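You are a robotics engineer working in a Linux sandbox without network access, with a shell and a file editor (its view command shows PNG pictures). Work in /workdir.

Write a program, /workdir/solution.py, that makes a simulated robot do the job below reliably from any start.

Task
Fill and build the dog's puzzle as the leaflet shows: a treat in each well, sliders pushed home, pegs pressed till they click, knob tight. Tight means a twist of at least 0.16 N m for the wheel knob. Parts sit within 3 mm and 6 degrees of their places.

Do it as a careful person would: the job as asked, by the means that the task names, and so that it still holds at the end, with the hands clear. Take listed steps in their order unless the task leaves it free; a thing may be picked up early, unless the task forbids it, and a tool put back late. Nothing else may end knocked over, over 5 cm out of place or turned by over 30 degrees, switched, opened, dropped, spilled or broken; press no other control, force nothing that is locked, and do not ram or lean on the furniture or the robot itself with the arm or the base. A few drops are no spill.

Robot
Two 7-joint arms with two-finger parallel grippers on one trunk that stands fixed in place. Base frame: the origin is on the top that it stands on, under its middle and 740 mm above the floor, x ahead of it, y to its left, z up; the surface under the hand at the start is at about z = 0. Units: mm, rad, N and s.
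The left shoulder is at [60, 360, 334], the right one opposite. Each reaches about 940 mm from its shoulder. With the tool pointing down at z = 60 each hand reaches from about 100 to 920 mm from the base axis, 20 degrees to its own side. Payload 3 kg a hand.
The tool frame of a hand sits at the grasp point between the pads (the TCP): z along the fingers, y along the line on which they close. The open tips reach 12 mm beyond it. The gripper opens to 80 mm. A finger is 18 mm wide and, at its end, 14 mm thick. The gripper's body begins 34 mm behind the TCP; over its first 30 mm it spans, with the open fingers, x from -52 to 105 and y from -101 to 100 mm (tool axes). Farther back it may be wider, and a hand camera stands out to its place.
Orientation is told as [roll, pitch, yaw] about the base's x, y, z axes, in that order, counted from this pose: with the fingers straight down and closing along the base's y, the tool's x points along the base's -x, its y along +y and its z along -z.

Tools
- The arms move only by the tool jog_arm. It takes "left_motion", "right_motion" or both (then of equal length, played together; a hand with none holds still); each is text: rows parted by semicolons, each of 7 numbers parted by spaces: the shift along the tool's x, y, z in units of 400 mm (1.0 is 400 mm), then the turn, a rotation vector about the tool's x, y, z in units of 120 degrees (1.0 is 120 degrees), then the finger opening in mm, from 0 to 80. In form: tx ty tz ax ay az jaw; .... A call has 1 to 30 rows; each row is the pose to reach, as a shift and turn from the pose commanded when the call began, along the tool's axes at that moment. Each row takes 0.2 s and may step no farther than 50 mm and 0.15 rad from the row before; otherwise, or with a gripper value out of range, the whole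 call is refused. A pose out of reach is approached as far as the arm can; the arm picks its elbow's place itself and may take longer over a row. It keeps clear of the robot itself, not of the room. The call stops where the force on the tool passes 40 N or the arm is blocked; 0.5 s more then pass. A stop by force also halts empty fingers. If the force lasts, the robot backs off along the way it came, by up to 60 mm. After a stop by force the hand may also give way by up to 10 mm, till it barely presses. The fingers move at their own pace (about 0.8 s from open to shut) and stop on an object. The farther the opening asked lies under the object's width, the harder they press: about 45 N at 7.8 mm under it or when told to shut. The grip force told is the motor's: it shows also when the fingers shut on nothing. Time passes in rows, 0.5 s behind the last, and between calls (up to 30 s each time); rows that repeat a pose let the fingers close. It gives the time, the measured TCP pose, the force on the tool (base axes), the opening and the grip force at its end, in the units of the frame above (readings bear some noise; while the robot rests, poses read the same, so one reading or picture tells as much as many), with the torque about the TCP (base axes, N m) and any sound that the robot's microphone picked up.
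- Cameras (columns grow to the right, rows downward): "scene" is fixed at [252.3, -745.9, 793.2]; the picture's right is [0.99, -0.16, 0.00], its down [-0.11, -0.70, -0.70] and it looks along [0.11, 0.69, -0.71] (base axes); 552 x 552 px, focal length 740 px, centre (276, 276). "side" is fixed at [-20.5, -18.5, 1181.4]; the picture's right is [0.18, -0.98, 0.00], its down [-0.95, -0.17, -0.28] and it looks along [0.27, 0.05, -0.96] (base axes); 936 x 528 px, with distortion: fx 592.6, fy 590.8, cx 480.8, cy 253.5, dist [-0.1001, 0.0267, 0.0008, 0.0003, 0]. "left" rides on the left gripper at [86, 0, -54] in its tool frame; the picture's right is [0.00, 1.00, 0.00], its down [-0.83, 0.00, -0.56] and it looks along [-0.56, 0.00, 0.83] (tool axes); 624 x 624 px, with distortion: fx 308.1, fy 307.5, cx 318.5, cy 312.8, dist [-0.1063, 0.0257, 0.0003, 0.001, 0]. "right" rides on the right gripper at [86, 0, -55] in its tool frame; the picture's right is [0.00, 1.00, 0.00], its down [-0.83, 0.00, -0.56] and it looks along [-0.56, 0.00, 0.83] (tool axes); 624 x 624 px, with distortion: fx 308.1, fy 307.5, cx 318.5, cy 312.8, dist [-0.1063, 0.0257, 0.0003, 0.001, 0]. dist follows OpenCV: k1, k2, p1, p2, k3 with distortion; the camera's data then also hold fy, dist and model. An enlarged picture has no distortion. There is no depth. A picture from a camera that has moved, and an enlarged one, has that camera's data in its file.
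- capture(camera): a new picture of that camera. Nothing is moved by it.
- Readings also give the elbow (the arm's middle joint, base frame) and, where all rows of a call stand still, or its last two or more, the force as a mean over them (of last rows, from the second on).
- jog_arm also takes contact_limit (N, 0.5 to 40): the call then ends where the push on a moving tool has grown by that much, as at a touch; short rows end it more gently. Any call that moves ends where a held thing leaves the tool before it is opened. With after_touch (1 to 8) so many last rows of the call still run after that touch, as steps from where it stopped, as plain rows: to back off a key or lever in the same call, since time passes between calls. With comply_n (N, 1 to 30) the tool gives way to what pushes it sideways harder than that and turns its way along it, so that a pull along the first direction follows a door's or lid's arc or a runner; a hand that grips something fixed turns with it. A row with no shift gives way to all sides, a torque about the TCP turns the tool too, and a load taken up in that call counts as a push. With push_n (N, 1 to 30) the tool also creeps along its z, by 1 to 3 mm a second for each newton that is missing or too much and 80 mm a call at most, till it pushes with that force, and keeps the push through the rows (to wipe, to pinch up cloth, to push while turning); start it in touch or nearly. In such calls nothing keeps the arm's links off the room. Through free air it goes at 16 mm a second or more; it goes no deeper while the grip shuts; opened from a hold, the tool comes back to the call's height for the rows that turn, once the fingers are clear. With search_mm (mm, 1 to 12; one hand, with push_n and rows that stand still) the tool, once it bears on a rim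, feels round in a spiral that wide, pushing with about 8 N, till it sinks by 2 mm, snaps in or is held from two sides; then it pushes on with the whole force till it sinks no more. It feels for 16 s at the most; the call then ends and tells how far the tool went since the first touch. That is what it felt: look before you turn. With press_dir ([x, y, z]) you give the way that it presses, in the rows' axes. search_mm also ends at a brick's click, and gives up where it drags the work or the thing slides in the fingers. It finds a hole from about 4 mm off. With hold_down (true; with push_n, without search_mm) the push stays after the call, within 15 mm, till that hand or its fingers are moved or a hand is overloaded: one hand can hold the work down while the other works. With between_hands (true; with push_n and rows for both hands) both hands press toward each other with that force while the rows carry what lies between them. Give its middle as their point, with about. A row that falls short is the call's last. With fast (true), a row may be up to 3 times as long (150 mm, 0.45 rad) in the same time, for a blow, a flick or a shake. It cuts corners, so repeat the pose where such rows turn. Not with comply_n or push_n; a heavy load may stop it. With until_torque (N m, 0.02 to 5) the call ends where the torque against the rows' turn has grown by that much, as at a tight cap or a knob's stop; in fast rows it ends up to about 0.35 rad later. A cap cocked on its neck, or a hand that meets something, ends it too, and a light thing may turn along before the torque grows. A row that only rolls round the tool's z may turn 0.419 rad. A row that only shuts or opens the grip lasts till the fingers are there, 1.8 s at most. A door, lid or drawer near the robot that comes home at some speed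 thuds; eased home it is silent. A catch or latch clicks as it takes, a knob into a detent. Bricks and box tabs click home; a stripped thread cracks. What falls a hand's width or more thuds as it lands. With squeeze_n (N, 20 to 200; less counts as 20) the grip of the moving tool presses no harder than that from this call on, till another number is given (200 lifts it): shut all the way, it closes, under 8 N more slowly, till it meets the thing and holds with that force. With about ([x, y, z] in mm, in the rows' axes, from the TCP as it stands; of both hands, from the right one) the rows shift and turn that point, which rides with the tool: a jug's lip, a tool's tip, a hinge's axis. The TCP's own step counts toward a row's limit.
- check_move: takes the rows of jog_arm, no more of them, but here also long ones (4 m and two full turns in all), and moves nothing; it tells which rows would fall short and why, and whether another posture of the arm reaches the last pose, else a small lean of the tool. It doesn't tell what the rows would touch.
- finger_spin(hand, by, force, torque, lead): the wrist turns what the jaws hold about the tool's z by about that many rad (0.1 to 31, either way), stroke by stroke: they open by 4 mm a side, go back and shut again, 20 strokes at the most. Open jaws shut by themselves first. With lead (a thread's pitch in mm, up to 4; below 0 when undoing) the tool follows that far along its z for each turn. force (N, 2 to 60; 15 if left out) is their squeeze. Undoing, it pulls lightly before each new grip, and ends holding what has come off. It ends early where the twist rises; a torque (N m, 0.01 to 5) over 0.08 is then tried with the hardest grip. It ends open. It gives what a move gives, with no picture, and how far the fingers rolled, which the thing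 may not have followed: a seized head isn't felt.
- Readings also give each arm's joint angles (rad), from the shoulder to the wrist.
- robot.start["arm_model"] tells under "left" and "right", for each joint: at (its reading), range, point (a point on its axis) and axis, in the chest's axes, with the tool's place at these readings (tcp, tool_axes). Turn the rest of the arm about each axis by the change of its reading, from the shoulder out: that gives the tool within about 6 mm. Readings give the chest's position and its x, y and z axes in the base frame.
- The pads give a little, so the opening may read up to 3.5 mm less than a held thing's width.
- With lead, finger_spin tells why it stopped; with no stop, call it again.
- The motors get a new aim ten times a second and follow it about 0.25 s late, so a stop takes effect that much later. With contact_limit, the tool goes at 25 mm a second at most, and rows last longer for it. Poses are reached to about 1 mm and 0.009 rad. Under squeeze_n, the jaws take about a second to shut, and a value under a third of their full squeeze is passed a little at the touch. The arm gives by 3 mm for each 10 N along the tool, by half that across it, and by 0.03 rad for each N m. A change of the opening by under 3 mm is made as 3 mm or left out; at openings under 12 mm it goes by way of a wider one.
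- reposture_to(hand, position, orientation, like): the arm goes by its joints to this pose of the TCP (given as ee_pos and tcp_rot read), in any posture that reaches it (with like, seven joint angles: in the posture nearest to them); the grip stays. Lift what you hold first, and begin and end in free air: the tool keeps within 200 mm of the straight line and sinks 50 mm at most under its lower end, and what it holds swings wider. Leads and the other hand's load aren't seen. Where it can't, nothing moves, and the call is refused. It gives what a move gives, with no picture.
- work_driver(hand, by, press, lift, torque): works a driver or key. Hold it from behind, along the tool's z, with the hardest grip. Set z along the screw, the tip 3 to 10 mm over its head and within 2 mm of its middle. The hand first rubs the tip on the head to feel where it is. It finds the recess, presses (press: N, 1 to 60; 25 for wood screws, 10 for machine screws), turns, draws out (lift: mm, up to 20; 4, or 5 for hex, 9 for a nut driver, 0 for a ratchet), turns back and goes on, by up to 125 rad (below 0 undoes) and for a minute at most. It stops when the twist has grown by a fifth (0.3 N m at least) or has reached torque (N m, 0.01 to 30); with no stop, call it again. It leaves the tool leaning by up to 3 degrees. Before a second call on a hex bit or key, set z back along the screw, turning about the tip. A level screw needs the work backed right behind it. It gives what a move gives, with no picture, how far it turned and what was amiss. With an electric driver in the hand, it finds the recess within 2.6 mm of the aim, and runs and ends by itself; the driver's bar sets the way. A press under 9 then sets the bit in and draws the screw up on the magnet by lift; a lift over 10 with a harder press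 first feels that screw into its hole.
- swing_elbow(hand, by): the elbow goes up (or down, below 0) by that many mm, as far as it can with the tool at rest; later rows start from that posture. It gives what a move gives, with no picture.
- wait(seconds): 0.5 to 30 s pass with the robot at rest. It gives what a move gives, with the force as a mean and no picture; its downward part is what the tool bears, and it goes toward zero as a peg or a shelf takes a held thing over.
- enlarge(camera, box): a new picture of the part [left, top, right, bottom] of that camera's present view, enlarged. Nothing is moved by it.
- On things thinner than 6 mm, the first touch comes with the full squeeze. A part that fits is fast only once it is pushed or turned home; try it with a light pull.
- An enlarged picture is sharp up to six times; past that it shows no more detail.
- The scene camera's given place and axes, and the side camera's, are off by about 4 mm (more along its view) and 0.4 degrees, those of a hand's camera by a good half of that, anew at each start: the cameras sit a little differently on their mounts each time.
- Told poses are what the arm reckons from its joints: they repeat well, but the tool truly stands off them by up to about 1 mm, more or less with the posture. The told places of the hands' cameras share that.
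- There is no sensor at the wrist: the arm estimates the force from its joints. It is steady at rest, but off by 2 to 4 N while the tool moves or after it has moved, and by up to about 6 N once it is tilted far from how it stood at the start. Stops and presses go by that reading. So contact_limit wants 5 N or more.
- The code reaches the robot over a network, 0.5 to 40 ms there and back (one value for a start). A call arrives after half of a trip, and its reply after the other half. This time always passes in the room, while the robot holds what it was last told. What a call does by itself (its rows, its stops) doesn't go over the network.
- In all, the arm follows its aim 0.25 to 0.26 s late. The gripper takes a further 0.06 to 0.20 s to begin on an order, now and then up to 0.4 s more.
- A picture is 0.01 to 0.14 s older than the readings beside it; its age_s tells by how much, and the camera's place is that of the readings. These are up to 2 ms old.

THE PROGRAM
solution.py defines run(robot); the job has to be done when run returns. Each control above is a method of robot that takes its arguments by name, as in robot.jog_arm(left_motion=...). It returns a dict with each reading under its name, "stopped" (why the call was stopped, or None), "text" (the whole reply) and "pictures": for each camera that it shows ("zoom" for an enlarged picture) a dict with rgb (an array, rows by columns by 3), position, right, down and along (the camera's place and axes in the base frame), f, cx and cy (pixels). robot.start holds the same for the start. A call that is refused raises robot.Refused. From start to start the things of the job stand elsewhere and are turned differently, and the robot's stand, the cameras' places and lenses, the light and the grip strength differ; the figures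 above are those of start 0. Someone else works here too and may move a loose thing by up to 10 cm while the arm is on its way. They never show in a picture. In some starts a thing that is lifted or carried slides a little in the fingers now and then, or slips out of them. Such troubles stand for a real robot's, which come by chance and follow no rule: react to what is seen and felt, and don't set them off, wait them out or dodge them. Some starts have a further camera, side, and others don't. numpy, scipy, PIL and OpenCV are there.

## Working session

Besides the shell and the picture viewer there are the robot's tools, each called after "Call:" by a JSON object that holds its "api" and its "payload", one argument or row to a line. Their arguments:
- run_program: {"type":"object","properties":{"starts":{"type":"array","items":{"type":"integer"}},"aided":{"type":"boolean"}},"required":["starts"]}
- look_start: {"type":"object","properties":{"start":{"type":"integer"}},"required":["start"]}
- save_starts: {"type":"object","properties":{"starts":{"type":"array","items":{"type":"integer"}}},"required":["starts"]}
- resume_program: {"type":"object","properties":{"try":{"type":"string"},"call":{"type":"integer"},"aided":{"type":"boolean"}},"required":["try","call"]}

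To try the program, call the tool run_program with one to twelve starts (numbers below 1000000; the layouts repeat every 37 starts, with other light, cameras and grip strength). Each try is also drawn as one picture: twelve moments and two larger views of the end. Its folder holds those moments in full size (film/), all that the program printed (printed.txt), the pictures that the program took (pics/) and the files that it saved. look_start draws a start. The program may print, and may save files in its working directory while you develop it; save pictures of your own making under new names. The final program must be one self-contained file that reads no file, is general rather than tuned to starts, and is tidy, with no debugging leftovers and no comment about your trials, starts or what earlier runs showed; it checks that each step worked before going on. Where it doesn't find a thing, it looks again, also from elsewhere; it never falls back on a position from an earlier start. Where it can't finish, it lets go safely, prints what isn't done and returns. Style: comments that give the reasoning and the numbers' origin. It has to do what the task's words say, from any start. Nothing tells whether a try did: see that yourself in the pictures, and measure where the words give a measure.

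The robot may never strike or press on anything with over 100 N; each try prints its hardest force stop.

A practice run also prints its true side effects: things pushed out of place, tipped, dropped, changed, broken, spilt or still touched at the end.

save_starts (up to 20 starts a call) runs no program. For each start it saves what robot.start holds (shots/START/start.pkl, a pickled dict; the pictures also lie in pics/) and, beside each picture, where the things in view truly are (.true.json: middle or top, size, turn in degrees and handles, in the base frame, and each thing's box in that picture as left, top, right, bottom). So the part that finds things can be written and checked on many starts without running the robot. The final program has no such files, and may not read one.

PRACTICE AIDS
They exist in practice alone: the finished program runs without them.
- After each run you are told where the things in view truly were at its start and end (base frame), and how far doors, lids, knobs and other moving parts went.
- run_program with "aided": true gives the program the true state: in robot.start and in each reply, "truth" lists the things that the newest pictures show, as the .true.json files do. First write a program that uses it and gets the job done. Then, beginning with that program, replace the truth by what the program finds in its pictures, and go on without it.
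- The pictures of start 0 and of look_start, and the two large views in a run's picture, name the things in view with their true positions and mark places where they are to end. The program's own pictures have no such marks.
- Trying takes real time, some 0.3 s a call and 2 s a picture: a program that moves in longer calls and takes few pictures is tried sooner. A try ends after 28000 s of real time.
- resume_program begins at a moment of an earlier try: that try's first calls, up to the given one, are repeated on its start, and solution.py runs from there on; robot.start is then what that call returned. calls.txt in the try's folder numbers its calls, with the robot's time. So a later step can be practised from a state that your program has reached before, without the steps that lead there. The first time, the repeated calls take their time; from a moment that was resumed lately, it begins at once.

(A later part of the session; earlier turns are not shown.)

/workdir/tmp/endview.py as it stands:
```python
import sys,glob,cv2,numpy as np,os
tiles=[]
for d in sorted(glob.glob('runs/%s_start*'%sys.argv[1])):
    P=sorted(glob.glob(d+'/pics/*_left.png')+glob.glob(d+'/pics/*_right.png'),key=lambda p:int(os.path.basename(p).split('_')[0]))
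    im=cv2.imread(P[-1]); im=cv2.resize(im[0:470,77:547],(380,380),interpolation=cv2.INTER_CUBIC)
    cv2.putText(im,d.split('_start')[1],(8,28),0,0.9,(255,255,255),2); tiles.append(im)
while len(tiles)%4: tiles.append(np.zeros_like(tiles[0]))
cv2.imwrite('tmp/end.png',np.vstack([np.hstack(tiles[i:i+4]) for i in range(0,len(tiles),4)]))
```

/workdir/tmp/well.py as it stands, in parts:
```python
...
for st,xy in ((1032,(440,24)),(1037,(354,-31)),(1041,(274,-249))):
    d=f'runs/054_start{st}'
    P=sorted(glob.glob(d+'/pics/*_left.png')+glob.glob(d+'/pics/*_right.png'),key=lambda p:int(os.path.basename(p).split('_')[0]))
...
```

Call:
{"api": "run_program", "payload": {
  "starts": [1042,1043,1044,1045,1046,1047,1048,1049,1050,1051,1052,1053]
}}

```text
start 1042: the program ran to its end; ended at 620 s after 538 calls; force stops 1, the hardest at 40 N; side effects: none; picture: runs/055_start1042/film.png
truly, at the start (base frame, mm): puzzle board middle [388.0, 70.0, 37.0], turned -90.0 degrees; round dog treat middle [325.0, 361.0, 16.0], turned 22.0 degrees; round dog treat middle [218.0, 375.0, 8.0], turned 18.0 degrees; round dog treat middle [540.0, 472.0, 8.0], turned 0.0 degrees; round dog treat middle [456.0, 305.0, 8.0], turned -104.0 degrees; round dog treat middle [198.0, 186.0, 8.0], turned -55.0 degrees; round dog treat middle [530.0, 529.0, 8.0], turned 10.0 degrees; round dog treat middle [558.0, 24.0, 8.0], turned -110.0 degrees; round dog treat middle [210.0, 116.0, 8.0], turned -8.0 degrees; window wheel middle [633.0, 409.0, 11.0], turned -168.0 degrees; wheel collar middle [535.0, 75.0, 5.0], turned -146.0 degrees; puzzle slider middle [203.0, -25.0, 14.0], turned -21.0 degrees; puzzle slider middle [278.0, -180.0, 14.0], turned 93.0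 degrees; red cone middle [384.0, -344.0, 21.0], turned -120.0 degrees; yellow cone middle [79.0, -205.0, 21.0], turned 22.0 degrees; blue cone middle [572.0, -44.0, 21.0], turned 106.0 degrees
truly, at the end (base frame, mm): puzzle board middle [386.0, 71.0, 37.0], turned -90.0 degrees; round dog treat middle [322.0, 71.0, 16.0], turned 52.0 degrees; round dog treat middle [323.0, 17.0, 16.0], turned 154.0 degrees; round dog treat middle [411.0, 44.0, 16.0], turned -15.0 degrees; round dog treat middle [456.0, 72.0, 16.0], turned -103.0 degrees; round dog treat middle [322.0, 125.0, 16.0], turned -68.0 degrees; round dog treat middle [447.0, 189.0, 16.0], turned -34.0 degrees; round dog treat middle [409.0, 98.0, 16.0], turned -110.0 degrees; round dog treat middle [449.0, -48.0, 16.0], turned -52.0 degrees; window wheel middle [426.0, 71.0, 42.0], turned -91.0 degrees; wheel collar middle [425.0, 71.0, 58.0], turned -162.0 degrees; puzzle slider middle [449.0, 189.0, 45.0], turned -90.0 degrees; puzzle slider middle [449.0, -47.0, 45.0], turned 90.0 degrees; red cone middle [322.0, 124.0, 45.0], turned -135.0 degrees; yellow cone middle [321.0, 71.0, 45.0], turned -97.0 degrees; blue cone middle [322.0, 17.0, 45.0], turned 76.0 degrees
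wheel: the wheel stays 38.9 mm above its seat
The puzzle is filled and built.

start 1043: the program ran to its end; ended at 673 s after 531 calls; force stops 0; side effects: none; picture: runs/055_start1043/film.png
truly, at the start (base frame, mm): puzzle board middle [384.0, -25.0, 37.0], turned -88.0 degrees; round dog treat middle [164.0, 14.0, 8.0], turned 50.0 degrees; round dog treat middle [353.0, 259.0, 16.0], turned -3.0 degrees; round dog treat middle [452.0, 247.0, 11.0], turned 2.0 degrees; round dog treat middle [281.0, 203.0, 16.0], turned -72.0 degrees; round dog treat middle [484.0, 329.0, 8.0], turned -168.0 degrees; round dog treat middle [239.0, -23.0, 8.0], turned 66.0 degrees; round dog treat middle [197.0, 335.0, 8.0], turned -93.0 degrees; round dog treat middle [397.0, 287.0, 8.0], turned 136.0 degrees; window wheel middle [576.0, 252.0, 11.0], turned 167.0 degrees; wheel collar middle [445.0, 228.0, 5.0], turned -68.0 degrees; puzzle slider middle [574.0, -39.0, 14.0], turned -64.0 degrees; puzzle slider middle [219.0, -255.0, 14.0], turned -92.0 degrees; red cone middle [277.0, -321.0, 21.0], turned 42.0 degrees; yellow cone middle [367.0, -272.0, 21.0], turned -52.0 degrees; blue cone middle [401.0, -347.0, 21.0], turned -105.0 degrees
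truly, at the end (base frame, mm): puzzle board middle [382.0, -24.0, 37.0], turned -87.0 degrees; round dog treat middle [440.0, 97.0, 16.0], turned -19.0 degrees; round dog treat middle [319.0, -27.0, 16.0], turned -101.0 degrees; round dog treat middle [408.0, -50.0, 16.0], turned -101.0 degrees; round dog treat middle [453.0, -22.0, 16.0], turned -168.0 degrees; round dog treat middle [406.0, 4.0, 16.0], turned 50.0 degrees; round dog treat middle [321.0, -81.0, 16.0], turned 42.0 degrees; round dog treat middle [316.0, 27.0, 16.0], turned 77.0 degrees; window wheel middle [423.0, -22.0, 42.0], turned -85.0 degrees; wheel collar middle [422.0, -22.0, 58.0], turned -95.0 degrees; puzzle slider middle [440.0, 96.0, 45.0], turned -87.0 degrees; puzzle slider middle [451.0, -139.0, 45.0], turned 93.0 degrees; red cone middle [316.0, 26.0, 45.0], turned 42.0 degrees; yellow cone middle [319.0, -27.0, 45.0], turned -67.0 degrees; blue cone middle [321.0, -81.0, 45.0], turned -120.0 degrees; wheel knob middle [422.0, -22.0, 72.0], turned 162.0 degrees
The puzzle is filled and built.

start 1044: the program ran to its end; ended at 646 s after 512 calls; force stops 1, the hardest at 40 N; side effects: none; picture: runs/055_start1044/film.png
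truly, at the start (base frame, mm): puzzle board middle [415.0, 41.0, 37.0], turned 171.0 degrees; round dog treat middle [177.0, 159.0, 8.0], turned -96.0 degrees; round dog treat middle [423.0, 425.0, 8.0], turned 143.0 degrees; round dog treat middle [481.0, 452.0, 8.0], turned 79.0 degrees; round dog treat middle [587.0, 326.0, 8.0], turned -160.0 degrees; round dog treat middle [392.0, 198.0, 8.0], turned 26.0 degrees; round dog treat middle [128.0, 168.0, 8.0], turned 176.0 degrees; round dog treat middle [493.0, 546.0, 8.0], turned 112.0 degrees; round dog treat middle [312.0, 290.0, 16.0], turned 14.0 degrees; window wheel middle [462.0, 323.0, 11.0], turned -87.0 degrees; wheel collar middle [467.0, 203.0, 5.0], turned 90.0 degrees; puzzle slider middle [296.0, -266.0, 14.0], turned -114.0 degrees; puzzle slider middle [224.0, -267.0, 14.0], turned 138.0 degrees; red cone middle [295.0, -165.0, 21.0], turned -129.0 degrees; yellow cone middle [164.0, -95.0, 21.0], turned -84.0 degrees; blue cone middle [379.0, -270.0, 21.0], turned 29.0 degrees
truly, at the end (base frame, mm): puzzle board middle [412.0, 42.0, 37.0], turned 171.0 degrees; round dog treat middle [476.0, 97.0, 16.0], turned -142.0 degrees; round dog treat middle [519.0, -38.0, 16.0], turned 97.0 degrees; round dog treat middle [435.0, 14.0, 16.0], turned 63.0 degrees; round dog treat middle [400.0, -29.0, 16.0], turned 138.0 degrees; round dog treat middle [286.0, -1.0, 16.0], turned -5.0 degrees; round dog treat middle [422.0, 105.0, 16.0], turned 146.0 degrees; round dog treat middle [382.0, 21.0, 16.0], turned 13.0 degrees; round dog treat middle [370.0, 114.0, 16.0], turned -18.0 degrees; window wheel middle [406.0, 3.0, 42.0], turned 169.0 degrees; wheel collar middle [406.0, 3.0, 58.0],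 turned 74.0 degrees; puzzle slider middle [519.0, -39.0, 45.0], turned 171.0 degrees; puzzle slider middle [286.0, 0.0, 45.0], turned 171.0 degrees; red cone middle [476.0, 96.0, 45.0], turned -83.0 degrees; yellow cone middle [422.0, 105.0, 45.0], turned -24.0 degrees; blue cone middle [369.0, 113.0, 45.0], turned 58.0 degrees
treat 1: the fingers stopped at 0 mm, not on the treat
The puzzle is filled and built.

start 1045: the program ran to its end; ended at 686 s after 547 calls; force stops 0; side effects: none; picture: runs/055_start1045/film.png
truly, at the start (base frame, mm): puzzle board middle [326.0, 163.0, 37.0], turned 179.0 degrees; round dog treat middle [281.0, 431.0, 16.0], turned -79.0 degrees; round dog treat middle [405.0, 619.0, 8.0], turned 10.0 degrees; round dog treat middle [392.0, 501.0, 8.0], turned -24.0 degrees; round dog treat middle [425.0, 705.0, 8.0], turned 89.0 degrees; round dog treat middle [561.0, 399.0, 8.0], turned 117.0 degrees; round dog treat middle [546.0, 286.0, 8.0], turned -52.0 degrees; round dog treat middle [595.0, 140.0, 8.0], turned 172.0 degrees; round dog treat middle [362.0, 387.0, 11.0], turned 176.0 degrees; window wheel middle [463.0, 415.0, 11.0], turned -93.0 degrees; wheel collar middle [555.0, 636.0, 5.0], turned 129.0 degrees; puzzle slider middle [382.0, -109.0, 14.0], turned 164.0 degrees; puzzle slider middle [172.0, -220.0, 14.0], turned 122.0 degrees; red cone middle [272.0, -136.0, 21.0], turned -176.0 degrees; yellow cone middle [232.0, -51.0, 21.0], turned -51.0 degrees; blue cone middle [320.0, -230.0, 21.0], turned 39.0 degrees
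truly, at the end (base frame, mm): puzzle board middle [324.0, 158.0, 37.0], turned 179.0 degrees; round dog treat middle [325.0, 222.0, 16.0], turned -95.0 degrees; round dog treat middle [321.0, 88.0, 16.0], turned -81.0 degrees; round dog treat middle [378.0, 221.0, 16.0], turned -71.0 degrees; round dog treat middle [441.0, 94.0, 16.0], turned 13.0 degrees; round dog treat middle [350.0, 134.0, 16.0], turned -167.0 degrees; round dog treat middle [204.0, 99.0, 16.0], turned -29.0 degrees; round dog treat middle [296.0, 134.0, 16.0], turned 170.0 degrees; round dog treat middle [271.0, 224.0, 16.0], turned -104.0 degrees; window wheel middle [322.0, 118.0, 42.0], turned 179.0 degrees; wheel collar middle [322.0, 119.0, 58.0], turned 70.0 degrees; puzzle slider middle [441.0, 95.0, 45.0], turned 179.0 degrees; puzzle slider middle [205.0, 98.0, 45.0], turned -1.0 degrees; red cone middle [379.0, 221.0, 45.0], turned -116.0 degrees; yellow cone middle [325.0, 223.0, 45.0], turned -52.0 degrees; blue cone middle [271.0, 224.0, 45.0], turned -37.0 degrees
The puzzle is filled and built.

start 1046: the program ran to its end; ended at 693 s after 560 calls; force stops 0; side effects: none; picture: runs/055_start1046/film.png
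truly, at the start (base frame, mm): puzzle board middle [398.0, -43.0, 37.0], turned -88.0 degrees; round dog treat middle [267.0, 466.0, 8.0], turned -68.0 degrees; round dog treat middle [174.0, 330.0, 8.0], turned 175.0 degrees; round dog treat middle [220.0, 202.0, 8.0], turned 126.0 degrees; round dog treat middle [347.0, 382.0, 16.0], turned 61.0 degrees; round dog treat middle [467.0, 344.0, 8.0], turned 53.0 degrees; round dog treat middle [555.0, 351.0, 8.0], turned 90.0 degrees; round dog treat middle [477.0, 283.0, 8.0], turned -32.0 degrees; round dog treat middle [561.0, 55.0, 8.0], turned -111.0 degrees; window wheel middle [473.0, 191.0, 11.0], turned -95.0 degrees; wheel collar middle [471.0, 394.0, 5.0], turned -77.0 degrees; puzzle slider middle [392.0, -327.0, 14.0], turned 14.0 degrees; puzzle slider middle [346.0, -509.0, 14.0], turned 147.0 degrees; red cone middle [154.0, -179.0, 21.0], turned 150.0 degrees; yellow cone middle [232.0, -49.0, 21.0], turned -70.0 degrees; blue cone middle [238.0, -417.0, 21.0], turned 59.0 degrees
truly, at the end (base frame, mm): puzzle board middle [396.0, -44.0, 37.0], turned -88.0 degrees; round dog treat middle [331.0, -46.0, 16.0], turned -170.0 degrees; round dog treat middle [333.0, -99.0, 16.0], turned 26.0 degrees; round dog treat middle [462.0, -159.0, 16.0], turned 65.0 degrees; round dog treat middle [330.0, 8.0, 16.0], turned 16.0 degrees; round dog treat middle [467.0, -40.0, 16.0], turned 74.0 degrees; round dog treat middle [419.0, -16.0, 16.0], turned -128.0 degrees; window wheel middle [436.0, -42.0, 42.0], turned -89.0 degrees; wheel collar middle [436.0, -42.0, 58.0], turned -123.0 degrees; puzzle slider middle [454.0, 77.0, 45.0], turned 92.0 degrees; puzzle slider middle [463.0, -160.0, 45.0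], turned -88.0 degrees; red cone middle [330.0, 8.0, 45.0], turned 167.0 degrees; yellow cone middle [332.0, -46.0, 45.0], turned -70.0 degrees; blue cone middle [333.0, -99.0, 45.0], turned -103.0 degrees; wheel knob middle [436.0, -42.0, 72.0], turned 42.0 degrees; stop peg middle [392.0, -162.0, 36.0], turned -57.0 degrees
first peg: the peg can't be put there as it is held
The puzzle is filled and built.

start 1047: the program ran to its end; ended at 703 s after 569 calls; force stops 0; side effects: none; picture: runs/055_start1047/film.png
truly, at the start (base frame, mm): puzzle board middle [315.0, -123.0, 37.0], turned 3.0 degrees; round dog treat middle [404.0, 251.0, 8.0], turned 121.0 degrees; round dog treat middle [575.0, 119.0, 8.0], turned 7.0 degrees; round dog treat middle [140.0, 57.0, 8.0], turned 105.0 degrees; round dog treat middle [146.0, 220.0, 8.0], turned 129.0 degrees; round dog treat middle [476.0, 221.0, 12.0], turned 30.0 degrees; round dog treat middle [206.0, 238.0, 8.0], turned 78.0 degrees; round dog treat middle [307.0, 96.0, 16.0], turned 73.0 degrees; round dog treat middle [446.0, 22.0, 8.0], turned -24.0 degrees; window wheel middle [469.0, 123.0, 11.0], turned -98.0 degrees; wheel collar middle [458.0, 216.0, 5.0], turned -110.0 degrees; puzzle slider middle [207.0, -414.0, 14.0], turned 138.0 degrees; puzzle slider middle [233.0, -324.0, 14.0], turned -68.0 degrees; red cone middle [494.0, -531.0, 21.0], turned 40.0 degrees; yellow cone middle [210.0, -502.0, 21.0], turned -68.0 degrees; blue cone middle [310.0, -496.0, 21.0], turned 107.0 degrees
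truly, at the end (base frame, mm): puzzle board middle [312.0, -119.0, 37.0], turned 4.0 degrees; round dog treat middle [188.0, -66.0, 16.0], turned 65.0 degrees; round dog treat middle [281.0, -97.0, 16.0], turned -84.0 degrees; round dog treat middle [425.0, -51.0, 16.0], turned 64.0 degrees; round dog treat middle [369.0, -180.0, 16.0], turned 131.0 degrees; round dog treat middle [262.0, -186.0, 16.0], turned -2.0 degrees; round dog treat middle [315.0, -183.0, 16.0], turned 50.0 degrees; round dog treat middle [337.0, -94.0, 16.0], turned 148.0 degrees; round dog treat middle [306.0, -48.0, 16.0], turned -37.0 degrees; window wheel middle [309.0, -80.0, 42.0], turned 4.0 degrees; wheel collar middle [309.0, -80.0, 58.0], turned -139.0 degrees; puzzle slider middle [425.0, -50.0, 45.0], turned 4.0 degrees; puzzle slider middle [190.0, -65.0, 45.0], turned 4.0 degrees; red cone middle [262.0, -187.0, 45.0], turned 25.0 degrees; yellow cone middle [316.0, -184.0, 45.0], turned -7.0 degrees; blue cone middle [370.0, -180.0, 45.0], turned 166.0 degrees
The puzzle is filled and built.

start 1048: the program ran to its end; ended at 749 s after 660 calls; force stops 0; side effects: none; picture: runs/055_start1048/film.png
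truly, at the start (base frame, mm): puzzle board middle [362.0, -133.0, 37.0], turned 1.0 degrees; round dog treat middle [190.0, 191.0, 8.0], turned -71.0 degrees; round dog treat middle [175.0, 302.0, 8.0], turned 35.0 degrees; round dog treat middle [507.0, 234.0, 8.0], turned 95.0 degrees; round dog treat middle [461.0, 207.0, 8.0], turned 52.0 degrees; round dog treat middle [334.0, 24.0, 8.0], turned -19.0 degrees; round dog treat middle [75.0, -4.0, 8.0], turned -90.0 degrees; round dog treat middle [134.0, -38.0, 8.0], turned 33.0 degrees; round dog treat middle [122.0, 250.0, 8.0], turned 5.0 degrees; window wheel middle [499.0, 72.0, 11.0], turned -75.0 degrees; wheel collar middle [468.0, 290.0, 5.0], turned 116.0 degrees; puzzle slider middle [619.0, -409.0, 14.0], turned 113.0 degrees; puzzle slider middle [546.0, -292.0, 14.0], turned -58.0 degrees; red cone middle [300.0, -463.0, 21.0], turned -5.0 degrees; yellow cone middle [167.0, -543.0, 21.0], turned -30.0 degrees; blue cone middle [417.0, -459.0, 21.0], turned 51.0 degrees
truly, at the end (base frame, mm): puzzle board middle [360.0, -131.0, 37.0], turned 2.0 degrees; round dog treat middle [475.0, -65.0, 16.0], turned -116.0 degrees; round dog treat middle [308.0, -196.0, 16.0], turned 23.0 degrees; round dog treat middle [332.0, -107.0, 16.0], turned 110.0 degrees; round dog treat middle [387.0, -106.0, 16.0], turned 10.0 degrees; round dog treat middle [359.0, -60.0, 16.0], turned -18.0 degrees; round dog treat middle [417.0, -195.0, 16.0], turned -15.0 degrees; round dog treat middle [240.0, -73.0, 16.0], turned 47.0 degrees; round dog treat middle [362.0, -195.0, 16.0], turned 49.0 degrees; window wheel middle [360.0, -91.0, 42.0], turned 1.0 degrees; wheel collar middle [360.0, -91.0, 58.0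], turned 72.0 degrees; puzzle slider middle [477.0, -66.0, 45.0], turned -178.0 degrees; puzzle slider middle [241.0, -72.0, 45.0], turned 2.0 degrees; red cone middle [308.0, -197.0, 45.0], turned 55.0 degrees; yellow cone middle [362.0, -196.0, 45.0], turned 31.0 degrees; blue cone middle [416.0, -194.0, 45.0], turned 95.0 degrees
treat 7: the treat stays 1.3 mm above its seat
The puzzle is filled and built.

start 1049: the program ran to its end; ended at 717 s after 583 calls; force stops 1, the hardest at 40 N; side effects: none; picture: runs/055_start1049/film.png
truly, at the start (base frame, mm): puzzle board middle [417.0, -146.0, 37.0], turned -86.0 degrees; round dog treat middle [504.0, 165.0, 8.0], turned -109.0 degrees; round dog treat middle [200.0, 47.0, 8.0], turned -28.0 degrees; round dog treat middle [503.0, 73.0, 8.0], turned -175.0 degrees; round dog treat middle [496.0, 206.0, 8.0], turned -176.0 degrees; round dog treat middle [142.0, -53.0, 11.0], turned 94.0 degrees; round dog treat middle [229.0, 117.0, 8.0], turned 100.0 degrees; round dog treat middle [186.0, 240.0, 8.0], turned 52.0 degrees; round dog treat middle [296.0, 265.0, 16.0], turned -82.0 degrees; window wheel middle [600.0, 311.0, 11.0], turned 141.0 degrees; wheel collar middle [155.0, -69.0, 5.0], turned -57.0 degrees; puzzle slider middle [155.0, -569.0, 14.0], turned -134.0 degrees; puzzle slider middle [279.0, -381.0, 14.0], turned -75.0 degrees; red cone middle [376.0, -348.0, 21.0], turned -7.0 degrees; yellow cone middle [204.0, -168.0, 21.0], turned -157.0 degrees; blue cone middle [415.0, -440.0, 21.0], turned -62.0 degrees
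truly, at the end (base frame, mm): puzzle board middle [416.0, -146.0, 37.0], turned -86.0 degrees; round dog treat middle [443.0, -171.0, 16.0], turned 176.0 degrees; round dog treat middle [486.0, -259.0, 16.0], turned -87.0 degrees; round dog treat middle [486.0, -141.0, 16.0], turned -159.0 degrees; round dog treat middle [439.0, -117.0, 16.0], turned 77.0 degrees; round dog treat middle [469.0, -24.0, 16.0], turned 55.0 degrees; round dog treat middle [352.0, -150.0, 16.0], turned -175.0 degrees; round dog treat middle [349.0, -96.0, 16.0], turned -159.0 degrees; window wheel middle [457.0, -144.0, 42.0], turned -89.0 degrees; puzzle slider middle [486.0, -260.0, 45.0], turned -86.0 degrees; puzzle slider middle [471.0, -24.0, 45.0], turned -86.0 degrees; red cone middle [349.0, -96.0, 45.0], turned 8.0 degrees; yellow cone middle [352.0, -150.0, 45.0], turned 128.0 degrees; blue cone middle [356.0, -204.0, 45.0], turned -17.0 degrees; wheel knob middle [456.0, -144.0, 72.0], turned 3.0 degrees; stop peg middle [416.0, -264.0, 35.0], turned -48.0 degrees
The puzzle is filled and built.

start 1050: the program ran to its end; ended at 698 s after 560 calls; force stops 0; side effects: none; picture: runs/055_start1050/film.png
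truly, at the start (base frame, mm): puzzle board middle [365.0, -244.0, 37.0], turned -91.0 degrees; round dog treat middle [190.0, 94.0, 16.0], turned -42.0 degrees; round dog treat middle [261.0, -55.0, 8.0], turned -72.0 degrees; round dog treat middle [579.0, -167.0, 8.0], turned -2.0 degrees; round dog treat middle [376.0, 188.0, 8.0], turned 166.0 degrees; round dog treat middle [277.0, 79.0, 16.0], turned 6.0 degrees; round dog treat middle [420.0, 116.0, 8.0], turned -167.0 degrees; round dog treat middle [540.0, 4.0, 8.0], turned 95.0 degrees; round dog treat middle [515.0, 138.0, 8.0], turned -59.0 degrees; window wheel middle [442.0, 12.0, 11.0], turned -107.0 degrees; wheel collar middle [539.0, 231.0, 5.0], turned -67.0 degrees; puzzle slider middle [242.0, -464.0, 14.0], turned 1.0 degrees; puzzle slider middle [164.0, -246.0, 14.0], turned -127.0 degrees; red cone middle [431.0, -627.0, 21.0], turned 50.0 degrees; yellow cone middle [369.0, -549.0, 21.0], turned 53.0 degrees; blue cone middle [301.0, -615.0, 21.0], turned -168.0 degrees
truly, at the end (base frame, mm): puzzle board middle [367.0, -244.0, 37.0], turned -91.0 degrees; round dog treat middle [303.0, -297.0, 16.0], turned -27.0 degrees; round dog treat middle [431.0, -128.0, 16.0], turned -57.0 degrees; round dog treat middle [426.0, -364.0, 16.0], turned -32.0 degrees; round dog treat middle [304.0, -189.0, 16.0], turned 119.0 degrees; round dog treat middle [303.0, -243.0, 16.0], turned 80.0 degrees; round dog treat middle [392.0, -218.0, 16.0], turned 161.0 degrees; round dog treat middle [391.0, -272.0, 16.0], turned 127.0 degrees; round dog treat middle [438.0, -246.0, 16.0], turned -42.0 degrees; window wheel middle [407.0, -245.0, 42.0], turned -91.0 degrees; wheel collar middle [406.0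, -245.0, 58.0], turned -113.0 degrees; puzzle slider middle [431.0, -128.0, 45.0], turned 89.0 degrees; puzzle slider middle [427.0, -364.0, 45.0], turned -91.0 degrees; red cone middle [305.0, -189.0, 45.0], turned 125.0 degrees; yellow cone middle [303.0, -244.0, 45.0], turned -6.0 degrees; blue cone middle [302.0, -297.0, 45.0], turned -48.0 degrees
treat 6: the fingers stopped at 0 mm, not on the treat
The puzzle is filled and built.

start 1051: the program ran to its end; ended at 685 s after 538 calls; force stops 1, the hardest at 40 N; side effects: none; picture: runs/055_start1051/film.png
truly, at the start (base frame, mm): puzzle board middle [381.0, -137.0, 37.0], turned -89.0 degrees; round dog treat middle [375.0, 136.0, 16.0], turned 127.0 degrees; round dog treat middle [438.0, 258.0, 8.0], turned -173.0 degrees; round dog treat middle [564.0, 45.0, 8.0], turned -114.0 degrees; round dog treat middle [139.0, 171.0, 8.0], turned 158.0 degrees; round dog treat middle [205.0, 57.0, 8.0], turned -65.0 degrees; round dog treat middle [193.0, -48.0, 8.0], turned 127.0 degrees; round dog treat middle [631.0, 122.0, 8.0], turned -139.0 degrees; round dog treat middle [114.0, 214.0, 8.0], turned 92.0 degrees; window wheel middle [472.0, 138.0, 11.0], turned 175.0 degrees; wheel collar middle [195.0, 10.0, 5.0], turned 161.0 degrees; puzzle slider middle [331.0, -352.0, 14.0], turned -105.0 degrees; puzzle slider middle [128.0, -168.0, 14.0], turned -94.0 degrees; red cone middle [559.0, -356.0, 21.0], turned -30.0 degrees; yellow cone middle [413.0, -465.0, 21.0], turned 128.0 degrees; blue cone middle [302.0, -534.0, 21.0], turned -162.0 degrees
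truly, at the end (base frame, mm): puzzle board middle [378.0, -132.0, 37.0], turned -89.0 degrees; round dog treat middle [442.0, -249.0, 16.0], turned 108.0 degrees; round dog treat middle [449.0, -131.0, 16.0], turned -110.0 degrees; round dog treat middle [314.0, -133.0, 16.0], turned -21.0 degrees; round dog treat middle [314.0, -79.0, 16.0], turned -78.0 degrees; round dog treat middle [402.0, -105.0, 16.0], turned 140.0 degrees; round dog treat middle [315.0, -187.0, 16.0], turned -102.0 degrees; window wheel middle [418.0, -131.0, 42.0], turned -87.0 degrees; wheel collar middle [418.0, -132.0, 58.0], turned 122.0 degrees; puzzle slider middle [442.0, -250.0, 45.0], turned -89.0 degrees; puzzle slider middle [439.0, -14.0, 45.0], turned -89.0 degrees; red cone middle [313.0, -79.0, 45.0], turned 38.0 degrees; yellow cone middle [314.0, -132.0, 45.0], turned -127.0 degrees; blue cone middle [315.0, -187.0, 45.0], turned -88.0 degrees; wheel knob middle [418.0, -132.0, 72.0], turned 31.0 degrees; stop peg middle [368.0, -14.0, 36.0], turned 117.0 degrees
treat 1: the fingers stopped at 0 mm, not on the treat
The puzzle is filled and built.

start 1052: the program ran to its end; ended at 672 s after 527 calls; force stops 0; side effects: none; picture: runs/055_start1052/film.png
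truly, at the start (base frame, mm): puzzle board middle [317.0, -154.0, 37.0], turned -3.0 degrees; round dog treat middle [193.0, 197.0, 8.0], turned 39.0 degrees; round dog treat middle [455.0, 208.0, 8.0], turned 30.0 degrees; round dog treat middle [486.0, 118.0, 8.0], turned -138.0 degrees; round dog treat middle [129.0, 164.0, 8.0], turned 143.0 degrees; round dog treat middle [388.0, 52.0, 11.0], turned -172.0 degrees; round dog treat middle [362.0, 10.0, 8.0], turned 131.0 degrees; round dog treat middle [434.0, 257.0, 8.0], turned 99.0 degrees; round dog treat middle [593.0, -45.0, 8.0], turned -84.0 degrees; window wheel middle [596.0, 178.0, 11.0], turned 49.0 degrees; wheel collar middle [419.0, 108.0, 5.0], turned 108.0 degrees; puzzle slider middle [251.0, -321.0, 14.0], turned 165.0 degrees; puzzle slider middle [568.0, -298.0, 14.0], turned -49.0 degrees; red cone middle [343.0, -514.0, 21.0], turned 150.0 degrees; yellow cone middle [424.0, -526.0, 21.0], turned 49.0 degrees; blue cone middle [396.0, -427.0, 21.0], turned -60.0 degrees
truly, at the end (base frame, mm): puzzle board middle [316.0, -154.0, 37.0], turned -3.0 degrees; round dog treat middle [313.0, -218.0, 16.0], turned 6.0 degrees; round dog treat middle [321.0, -82.0, 16.0], turned -13.0 degrees; round dog treat middle [292.0, -128.0, 16.0], turned 161.0 degrees; round dog treat middle [367.0, -220.0, 16.0], turned -85.0 degrees; round dog treat middle [260.0, -214.0, 16.0], turned -139.0 degrees; round dog treat middle [344.0, -130.0, 16.0], turned 160.0 degrees; round dog treat middle [437.0, -98.0, 16.0], turned 55.0 degrees; round dog treat middle [202.0, -85.0, 16.0], turned -111.0 degrees; window wheel middle [319.0, -114.0, 42.0], turned -3.0 degrees; wheel collar middle [319.0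, -114.0, 58.0], turned 93.0 degrees; puzzle slider middle [437.0, -98.0, 45.0], turned 177.0 degrees; puzzle slider middle [202.0, -85.0, 45.0], turned 177.0 degrees; red cone middle [259.0, -216.0, 45.0], turned 165.0 degrees; yellow cone middle [313.0, -218.0, 45.0], turned 49.0 degrees; blue cone middle [367.0, -221.0, 45.0], turned -16.0 degrees
first slider: the left hand was stopped on its way: out of reach
The puzzle is filled and built.

start 1053: the program ran to its end; ended at 793 s after 575 calls; force stops 0; side effects: none; picture: runs/055_start1053/film.png
truly, at the start (base frame, mm): puzzle board middle [274.0, -168.0, 37.0], turned -176.0 degrees; round dog treat middle [202.0, 368.0, 8.0], turned -2.0 degrees; round dog treat middle [316.0, 363.0, 8.0], turned -34.0 degrees; round dog treat middle [538.0, 334.0, 8.0], turned 88.0 degrees; round dog treat middle [351.0, 49.0, 8.0], turned 118.0 degrees; round dog treat middle [356.0, 430.0, 8.0], turned 153.0 degrees; round dog treat middle [179.0, 300.0, 16.0], turned -162.0 degrees; round dog treat middle [395.0, 163.0, 11.0], turned 21.0 degrees; round dog treat middle [220.0, 94.0, 11.0], turned -179.0 degrees; window wheel middle [467.0, 56.0, 11.0], turned -95.0 degrees; wheel collar middle [401.0, 145.0, 5.0], turned -117.0 degrees; puzzle slider middle [284.0, -344.0, 14.0], turned -104.0 degrees; puzzle slider middle [512.0, -157.0, 14.0], turned 156.0 degrees; red cone middle [652.0, -383.0, 21.0], turned 137.0 degrees; yellow cone middle [543.0, -328.0, 21.0], turned -6.0 degrees; blue cone middle [321.0, -410.0, 21.0], turned 156.0 degrees
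truly, at the end (base frame, mm): puzzle board middle [273.0, -168.0, 37.0], turned -176.0 degrees; round dog treat middle [268.0, -103.0, 16.0], turned 87.0 degrees; round dog treat middle [160.0, -237.0, 16.0], turned 26.0 degrees; round dog treat middle [278.0, -238.0, 16.0], turned 29.0 degrees; round dog treat middle [301.0, -190.0, 16.0], turned 132.0 degrees; round dog treat middle [247.0, -194.0, 16.0], turned -56.0 degrees; round dog treat middle [322.0, -100.0, 16.0], turned -57.0 degrees; round dog treat middle [394.0, -221.0, 16.0], turned -80.0 degrees; round dog treat middle [214.0, -108.0, 16.0], turned 176.0 degrees; window wheel middle [275.0, -208.0, 42.0], turned -179.0 degrees; wheel collar middle [276.0, -207.0, 58.0], turned -167.0 degrees; puzzle slider middle [159.0, -238.0, 45.0], turned -176.0 degrees; puzzle slider middle [395.0, -221.0, 45.0], turned -176.0 degrees; red cone middle [322.0, -100.0, 45.0], turned 168.0 degrees; yellow cone middle [268.0, -103.0, 45.0], turned 159.0 degrees; blue cone middle [215.0, -107.0, 45.0], turned -146.0 degrees
first slider: the slider stays 8.2 mm above its seat
first slider: the slider stays 14.1 mm above its seat
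first slider: the slider stays 13.7 mm above its seat
The puzzle is filled and built.
```

```bash
cd /workdir; cmp solution.py tmp/solution_clean_1425.py && cmp solution.py runs/055_start1053/solution.py && echo same; python3 tmp/tol.py <<'E' | sed 's/np.float64//g'
1042|386 71 -90|t 322 71,t 323 17,t 411 44,t 456 72,t 322 125,t 447 189,t 409 98,t 449 -48,w 426 71 -91,c 425 71,s 449 189 -90,s 449 -47 90,r 322 124,y 321 71,b 322 17
1043|382 -24 -87|t 440 97,t 319 -27,t 408 -50,t 453 -22,t 406 4,t 321 -81,t 316 27,w 423 -22 -85,c 422 -22,s 440 96 -87,s 451 -139 93,r 316 26,y 319 -27,b 321 -81,k 422 -22
1044|412 42 171|t 476 97,t 519 -38,t 435 14,t 400 -29,t 286 -1,t 422 105,t 382 21,t 370 114,w 406 3 169,c 406 3,s 519 -39 171,s 286 0 171,r 476 96,y 422 105,b 369 113
1045|324 158 179|t 325 222,t 321 88,t 378 221,t 441 94,t 350 134,t 204 99,t 296 134,t 271 224,w 322 118 179,c 322 119,s 441 95 179,s 205 98 -1,r 379 221,y 325 223,b 271 224
1046|396 -44 -88|t 331 -46,t 333 -99,t 462 -159,t 330 8,t 467 -40,t 419 -16,w 436 -42 -89,c 436 -42,s 454 77 92,s 463 -160 -88,r 330 8,y 332 -46,b 333 -99,k 436 -42,p 392 -162
1047|312 -119 4|t 188 -66,t 281 -97,t 425 -51,t 369 -180,t 262 -186,t 315 -183,t 337 -94,t 306 -48,w 309 -80 4,c 309 -80,s 425 -50 4,s 190 -65 4,r 262 -187,y 316 -184,b 370 -180
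1048|360 -131 2|t 475 -65,t 308 -196,t 332 -107,t 387 -106,t 359 -60,t 417 -195,t 240 -73,t 362 -195,w 360 -91 1,c 360 -91,s 477 -66 -178,s 241 -72 2,r 308 -197,y 362 -196,b 416 -194
1049|416 -146 -86|t 443 -171,t 486 -259,t 486 -141,t 439 -117,t 469 -24,t 352 -150,t 349 -96,w 457 -144 -89,s 486 -260 -86,s 471 -24 -86,r 349 -96,y 352 -150,b 356 -204,k 456 -144,p 416 -264
1050|367 -244 -91|t 303 -297,t 431 -128,t 426 -364,t 304 -189,t 303 -243,t 392 -218,t 391 -272,t 438 -246,w 407 -245 -91,c 406 -245,s 431 -128 89,s 427 -364 -91,r 305 -189,y 303 -244,b 302 -297
1051|378 -132 -89|t 442 -249,t 449 -131,t 314 -133,t 314 -79,t 402 -105,t 315 -187,w 418 -131 -87,c 418 -132,s 442 -250 -89,s 439 -14 -89,r 313 -79,y 314 -132,b 315 -187,k 418 -132,p 368 -14
1052|316 -154 -3|t 313 -218,t 321 -82,t 292 -128,t 367 -220,t 260 -214,t 344 -130,t 437 -98,t 202 -85,w 319 -114 -3,c 319 -114,s 437 -98 177,s 202 -85 177,r 259 -216,y 313 -218,b 367 -221
1053|273 -168 -176|t 268 -103,t 160 -237,t 278 -238,t 301 -190,t 247 -194,t 322 -100,t 394 -221,t 214 -108,w 275 -208 -179,c 276 -207,s 159 -238 -176,s 395 -221 -176,r 322 -100,y 268 -103,b 215 -107
E
python3 tmp/endview.py 055
sed -e 's/for st,xy in .*/for st,xy in ((1043,(451,-139)),(1046,(454,76)),(1046,(421,-70)),(1049,(356,-204)),(1051,(438,-13)),(1051,(403,-158))):/' -e 's/054_start/055_start/' tmp/well.py > tmp/well2.py; python3 tmp/well2.py
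```

```text
same
1042 {'t': 1.5, 'w': 0, 'c': 1.0, 's': 1.0, 'r': 1.0, 'y': 1.0, 'b': 0} turns [(-1.0), (0.0), (0.0)]
1043 {'t': 1.4, 'w': 1.1, 'c': 0.2, 's': 1.7, 'r': 1.1, 'y': 0.9, 'b': 0.5, 'k': 0.2} turns [(2.4), (0.4), (0.4)]
1044 {'t': 1.2, 'w': 0.7, 'c': 0.7, 's': 0.9, 'r': 0.6, 'y': 0.4, 'b': 0.9} turns [(-1.7), (0.3), (0.3)]
1045 {'t': 2.1, 'w': 1.3, 'c': 1.7, 's': 0.9, 'r': 0.1, 'y': 1.0, 'b': 1.1} turns [(-0.1), (-0.1), (-0.1)]
1046 {'t': 1.8, 'w': 0.5, 'c': 0.5, 's': 0.9, 'r': 0.5, 'y': 0.5, 'b': 1.8, 'k': 0.5, 'p': 0.6} turns [(-1.2), (-0.2), (-0.2)]
1047 {'t': 2.7, 'w': 1.0, 'c': 1.0, 's': 0.9, 'r': 0.7, 'y': 1.2, 'b': 0.7} turns [(0.2), (0.2), (0.2)]
1048 {'t': 2.0, 'w': 1.0, 'c': 1.0, 's': 0.7, 'r': 0.7, 'y': 1.1, 'b': 0.6} turns [(-0.5), (0.5), (0.5)]
1049 {'t': 1.4, 'w': 1.2, 's': 0.7, 'r': 0.4, 'y': 0.1, 'b': 0.4, 'k': 0.6, 'p': 0.5} turns [(-2.6), (0.4), (0.4)]
1050 {'t': 1.2, 'w': 0.2, 'c': 1.0, 's': 0.9, 'r': 0.9, 'y': 1.3, 'b': 0.4} turns [(0.2), (0.2), (0.2)]
1051 {'t': 0.7, 'w': 0.5, 'c': 0.5, 's': 1.0, 'r': 0.5, 'y': 0.7, 'b': 0.5, 'k': 0.5, 'p': 0.7} turns [(2.4), (0.4), (0.4)]
1052 {'t': 1.8, 'w': 0.7, 'c': 0.7, 's': 0.9, 'r': 1.3, 'y': 0.6, 'b': 0.7} turns [(0.2), (0.2), (0.2)]
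1053 {'t': 1.3, 'w': 0.8, 'c': 0.9, 's': 0.6, 'r': 0.6, 'y': 1.3, 'b': 1.0} turns [(-3.0), (-0.0), (-0.0)]
```

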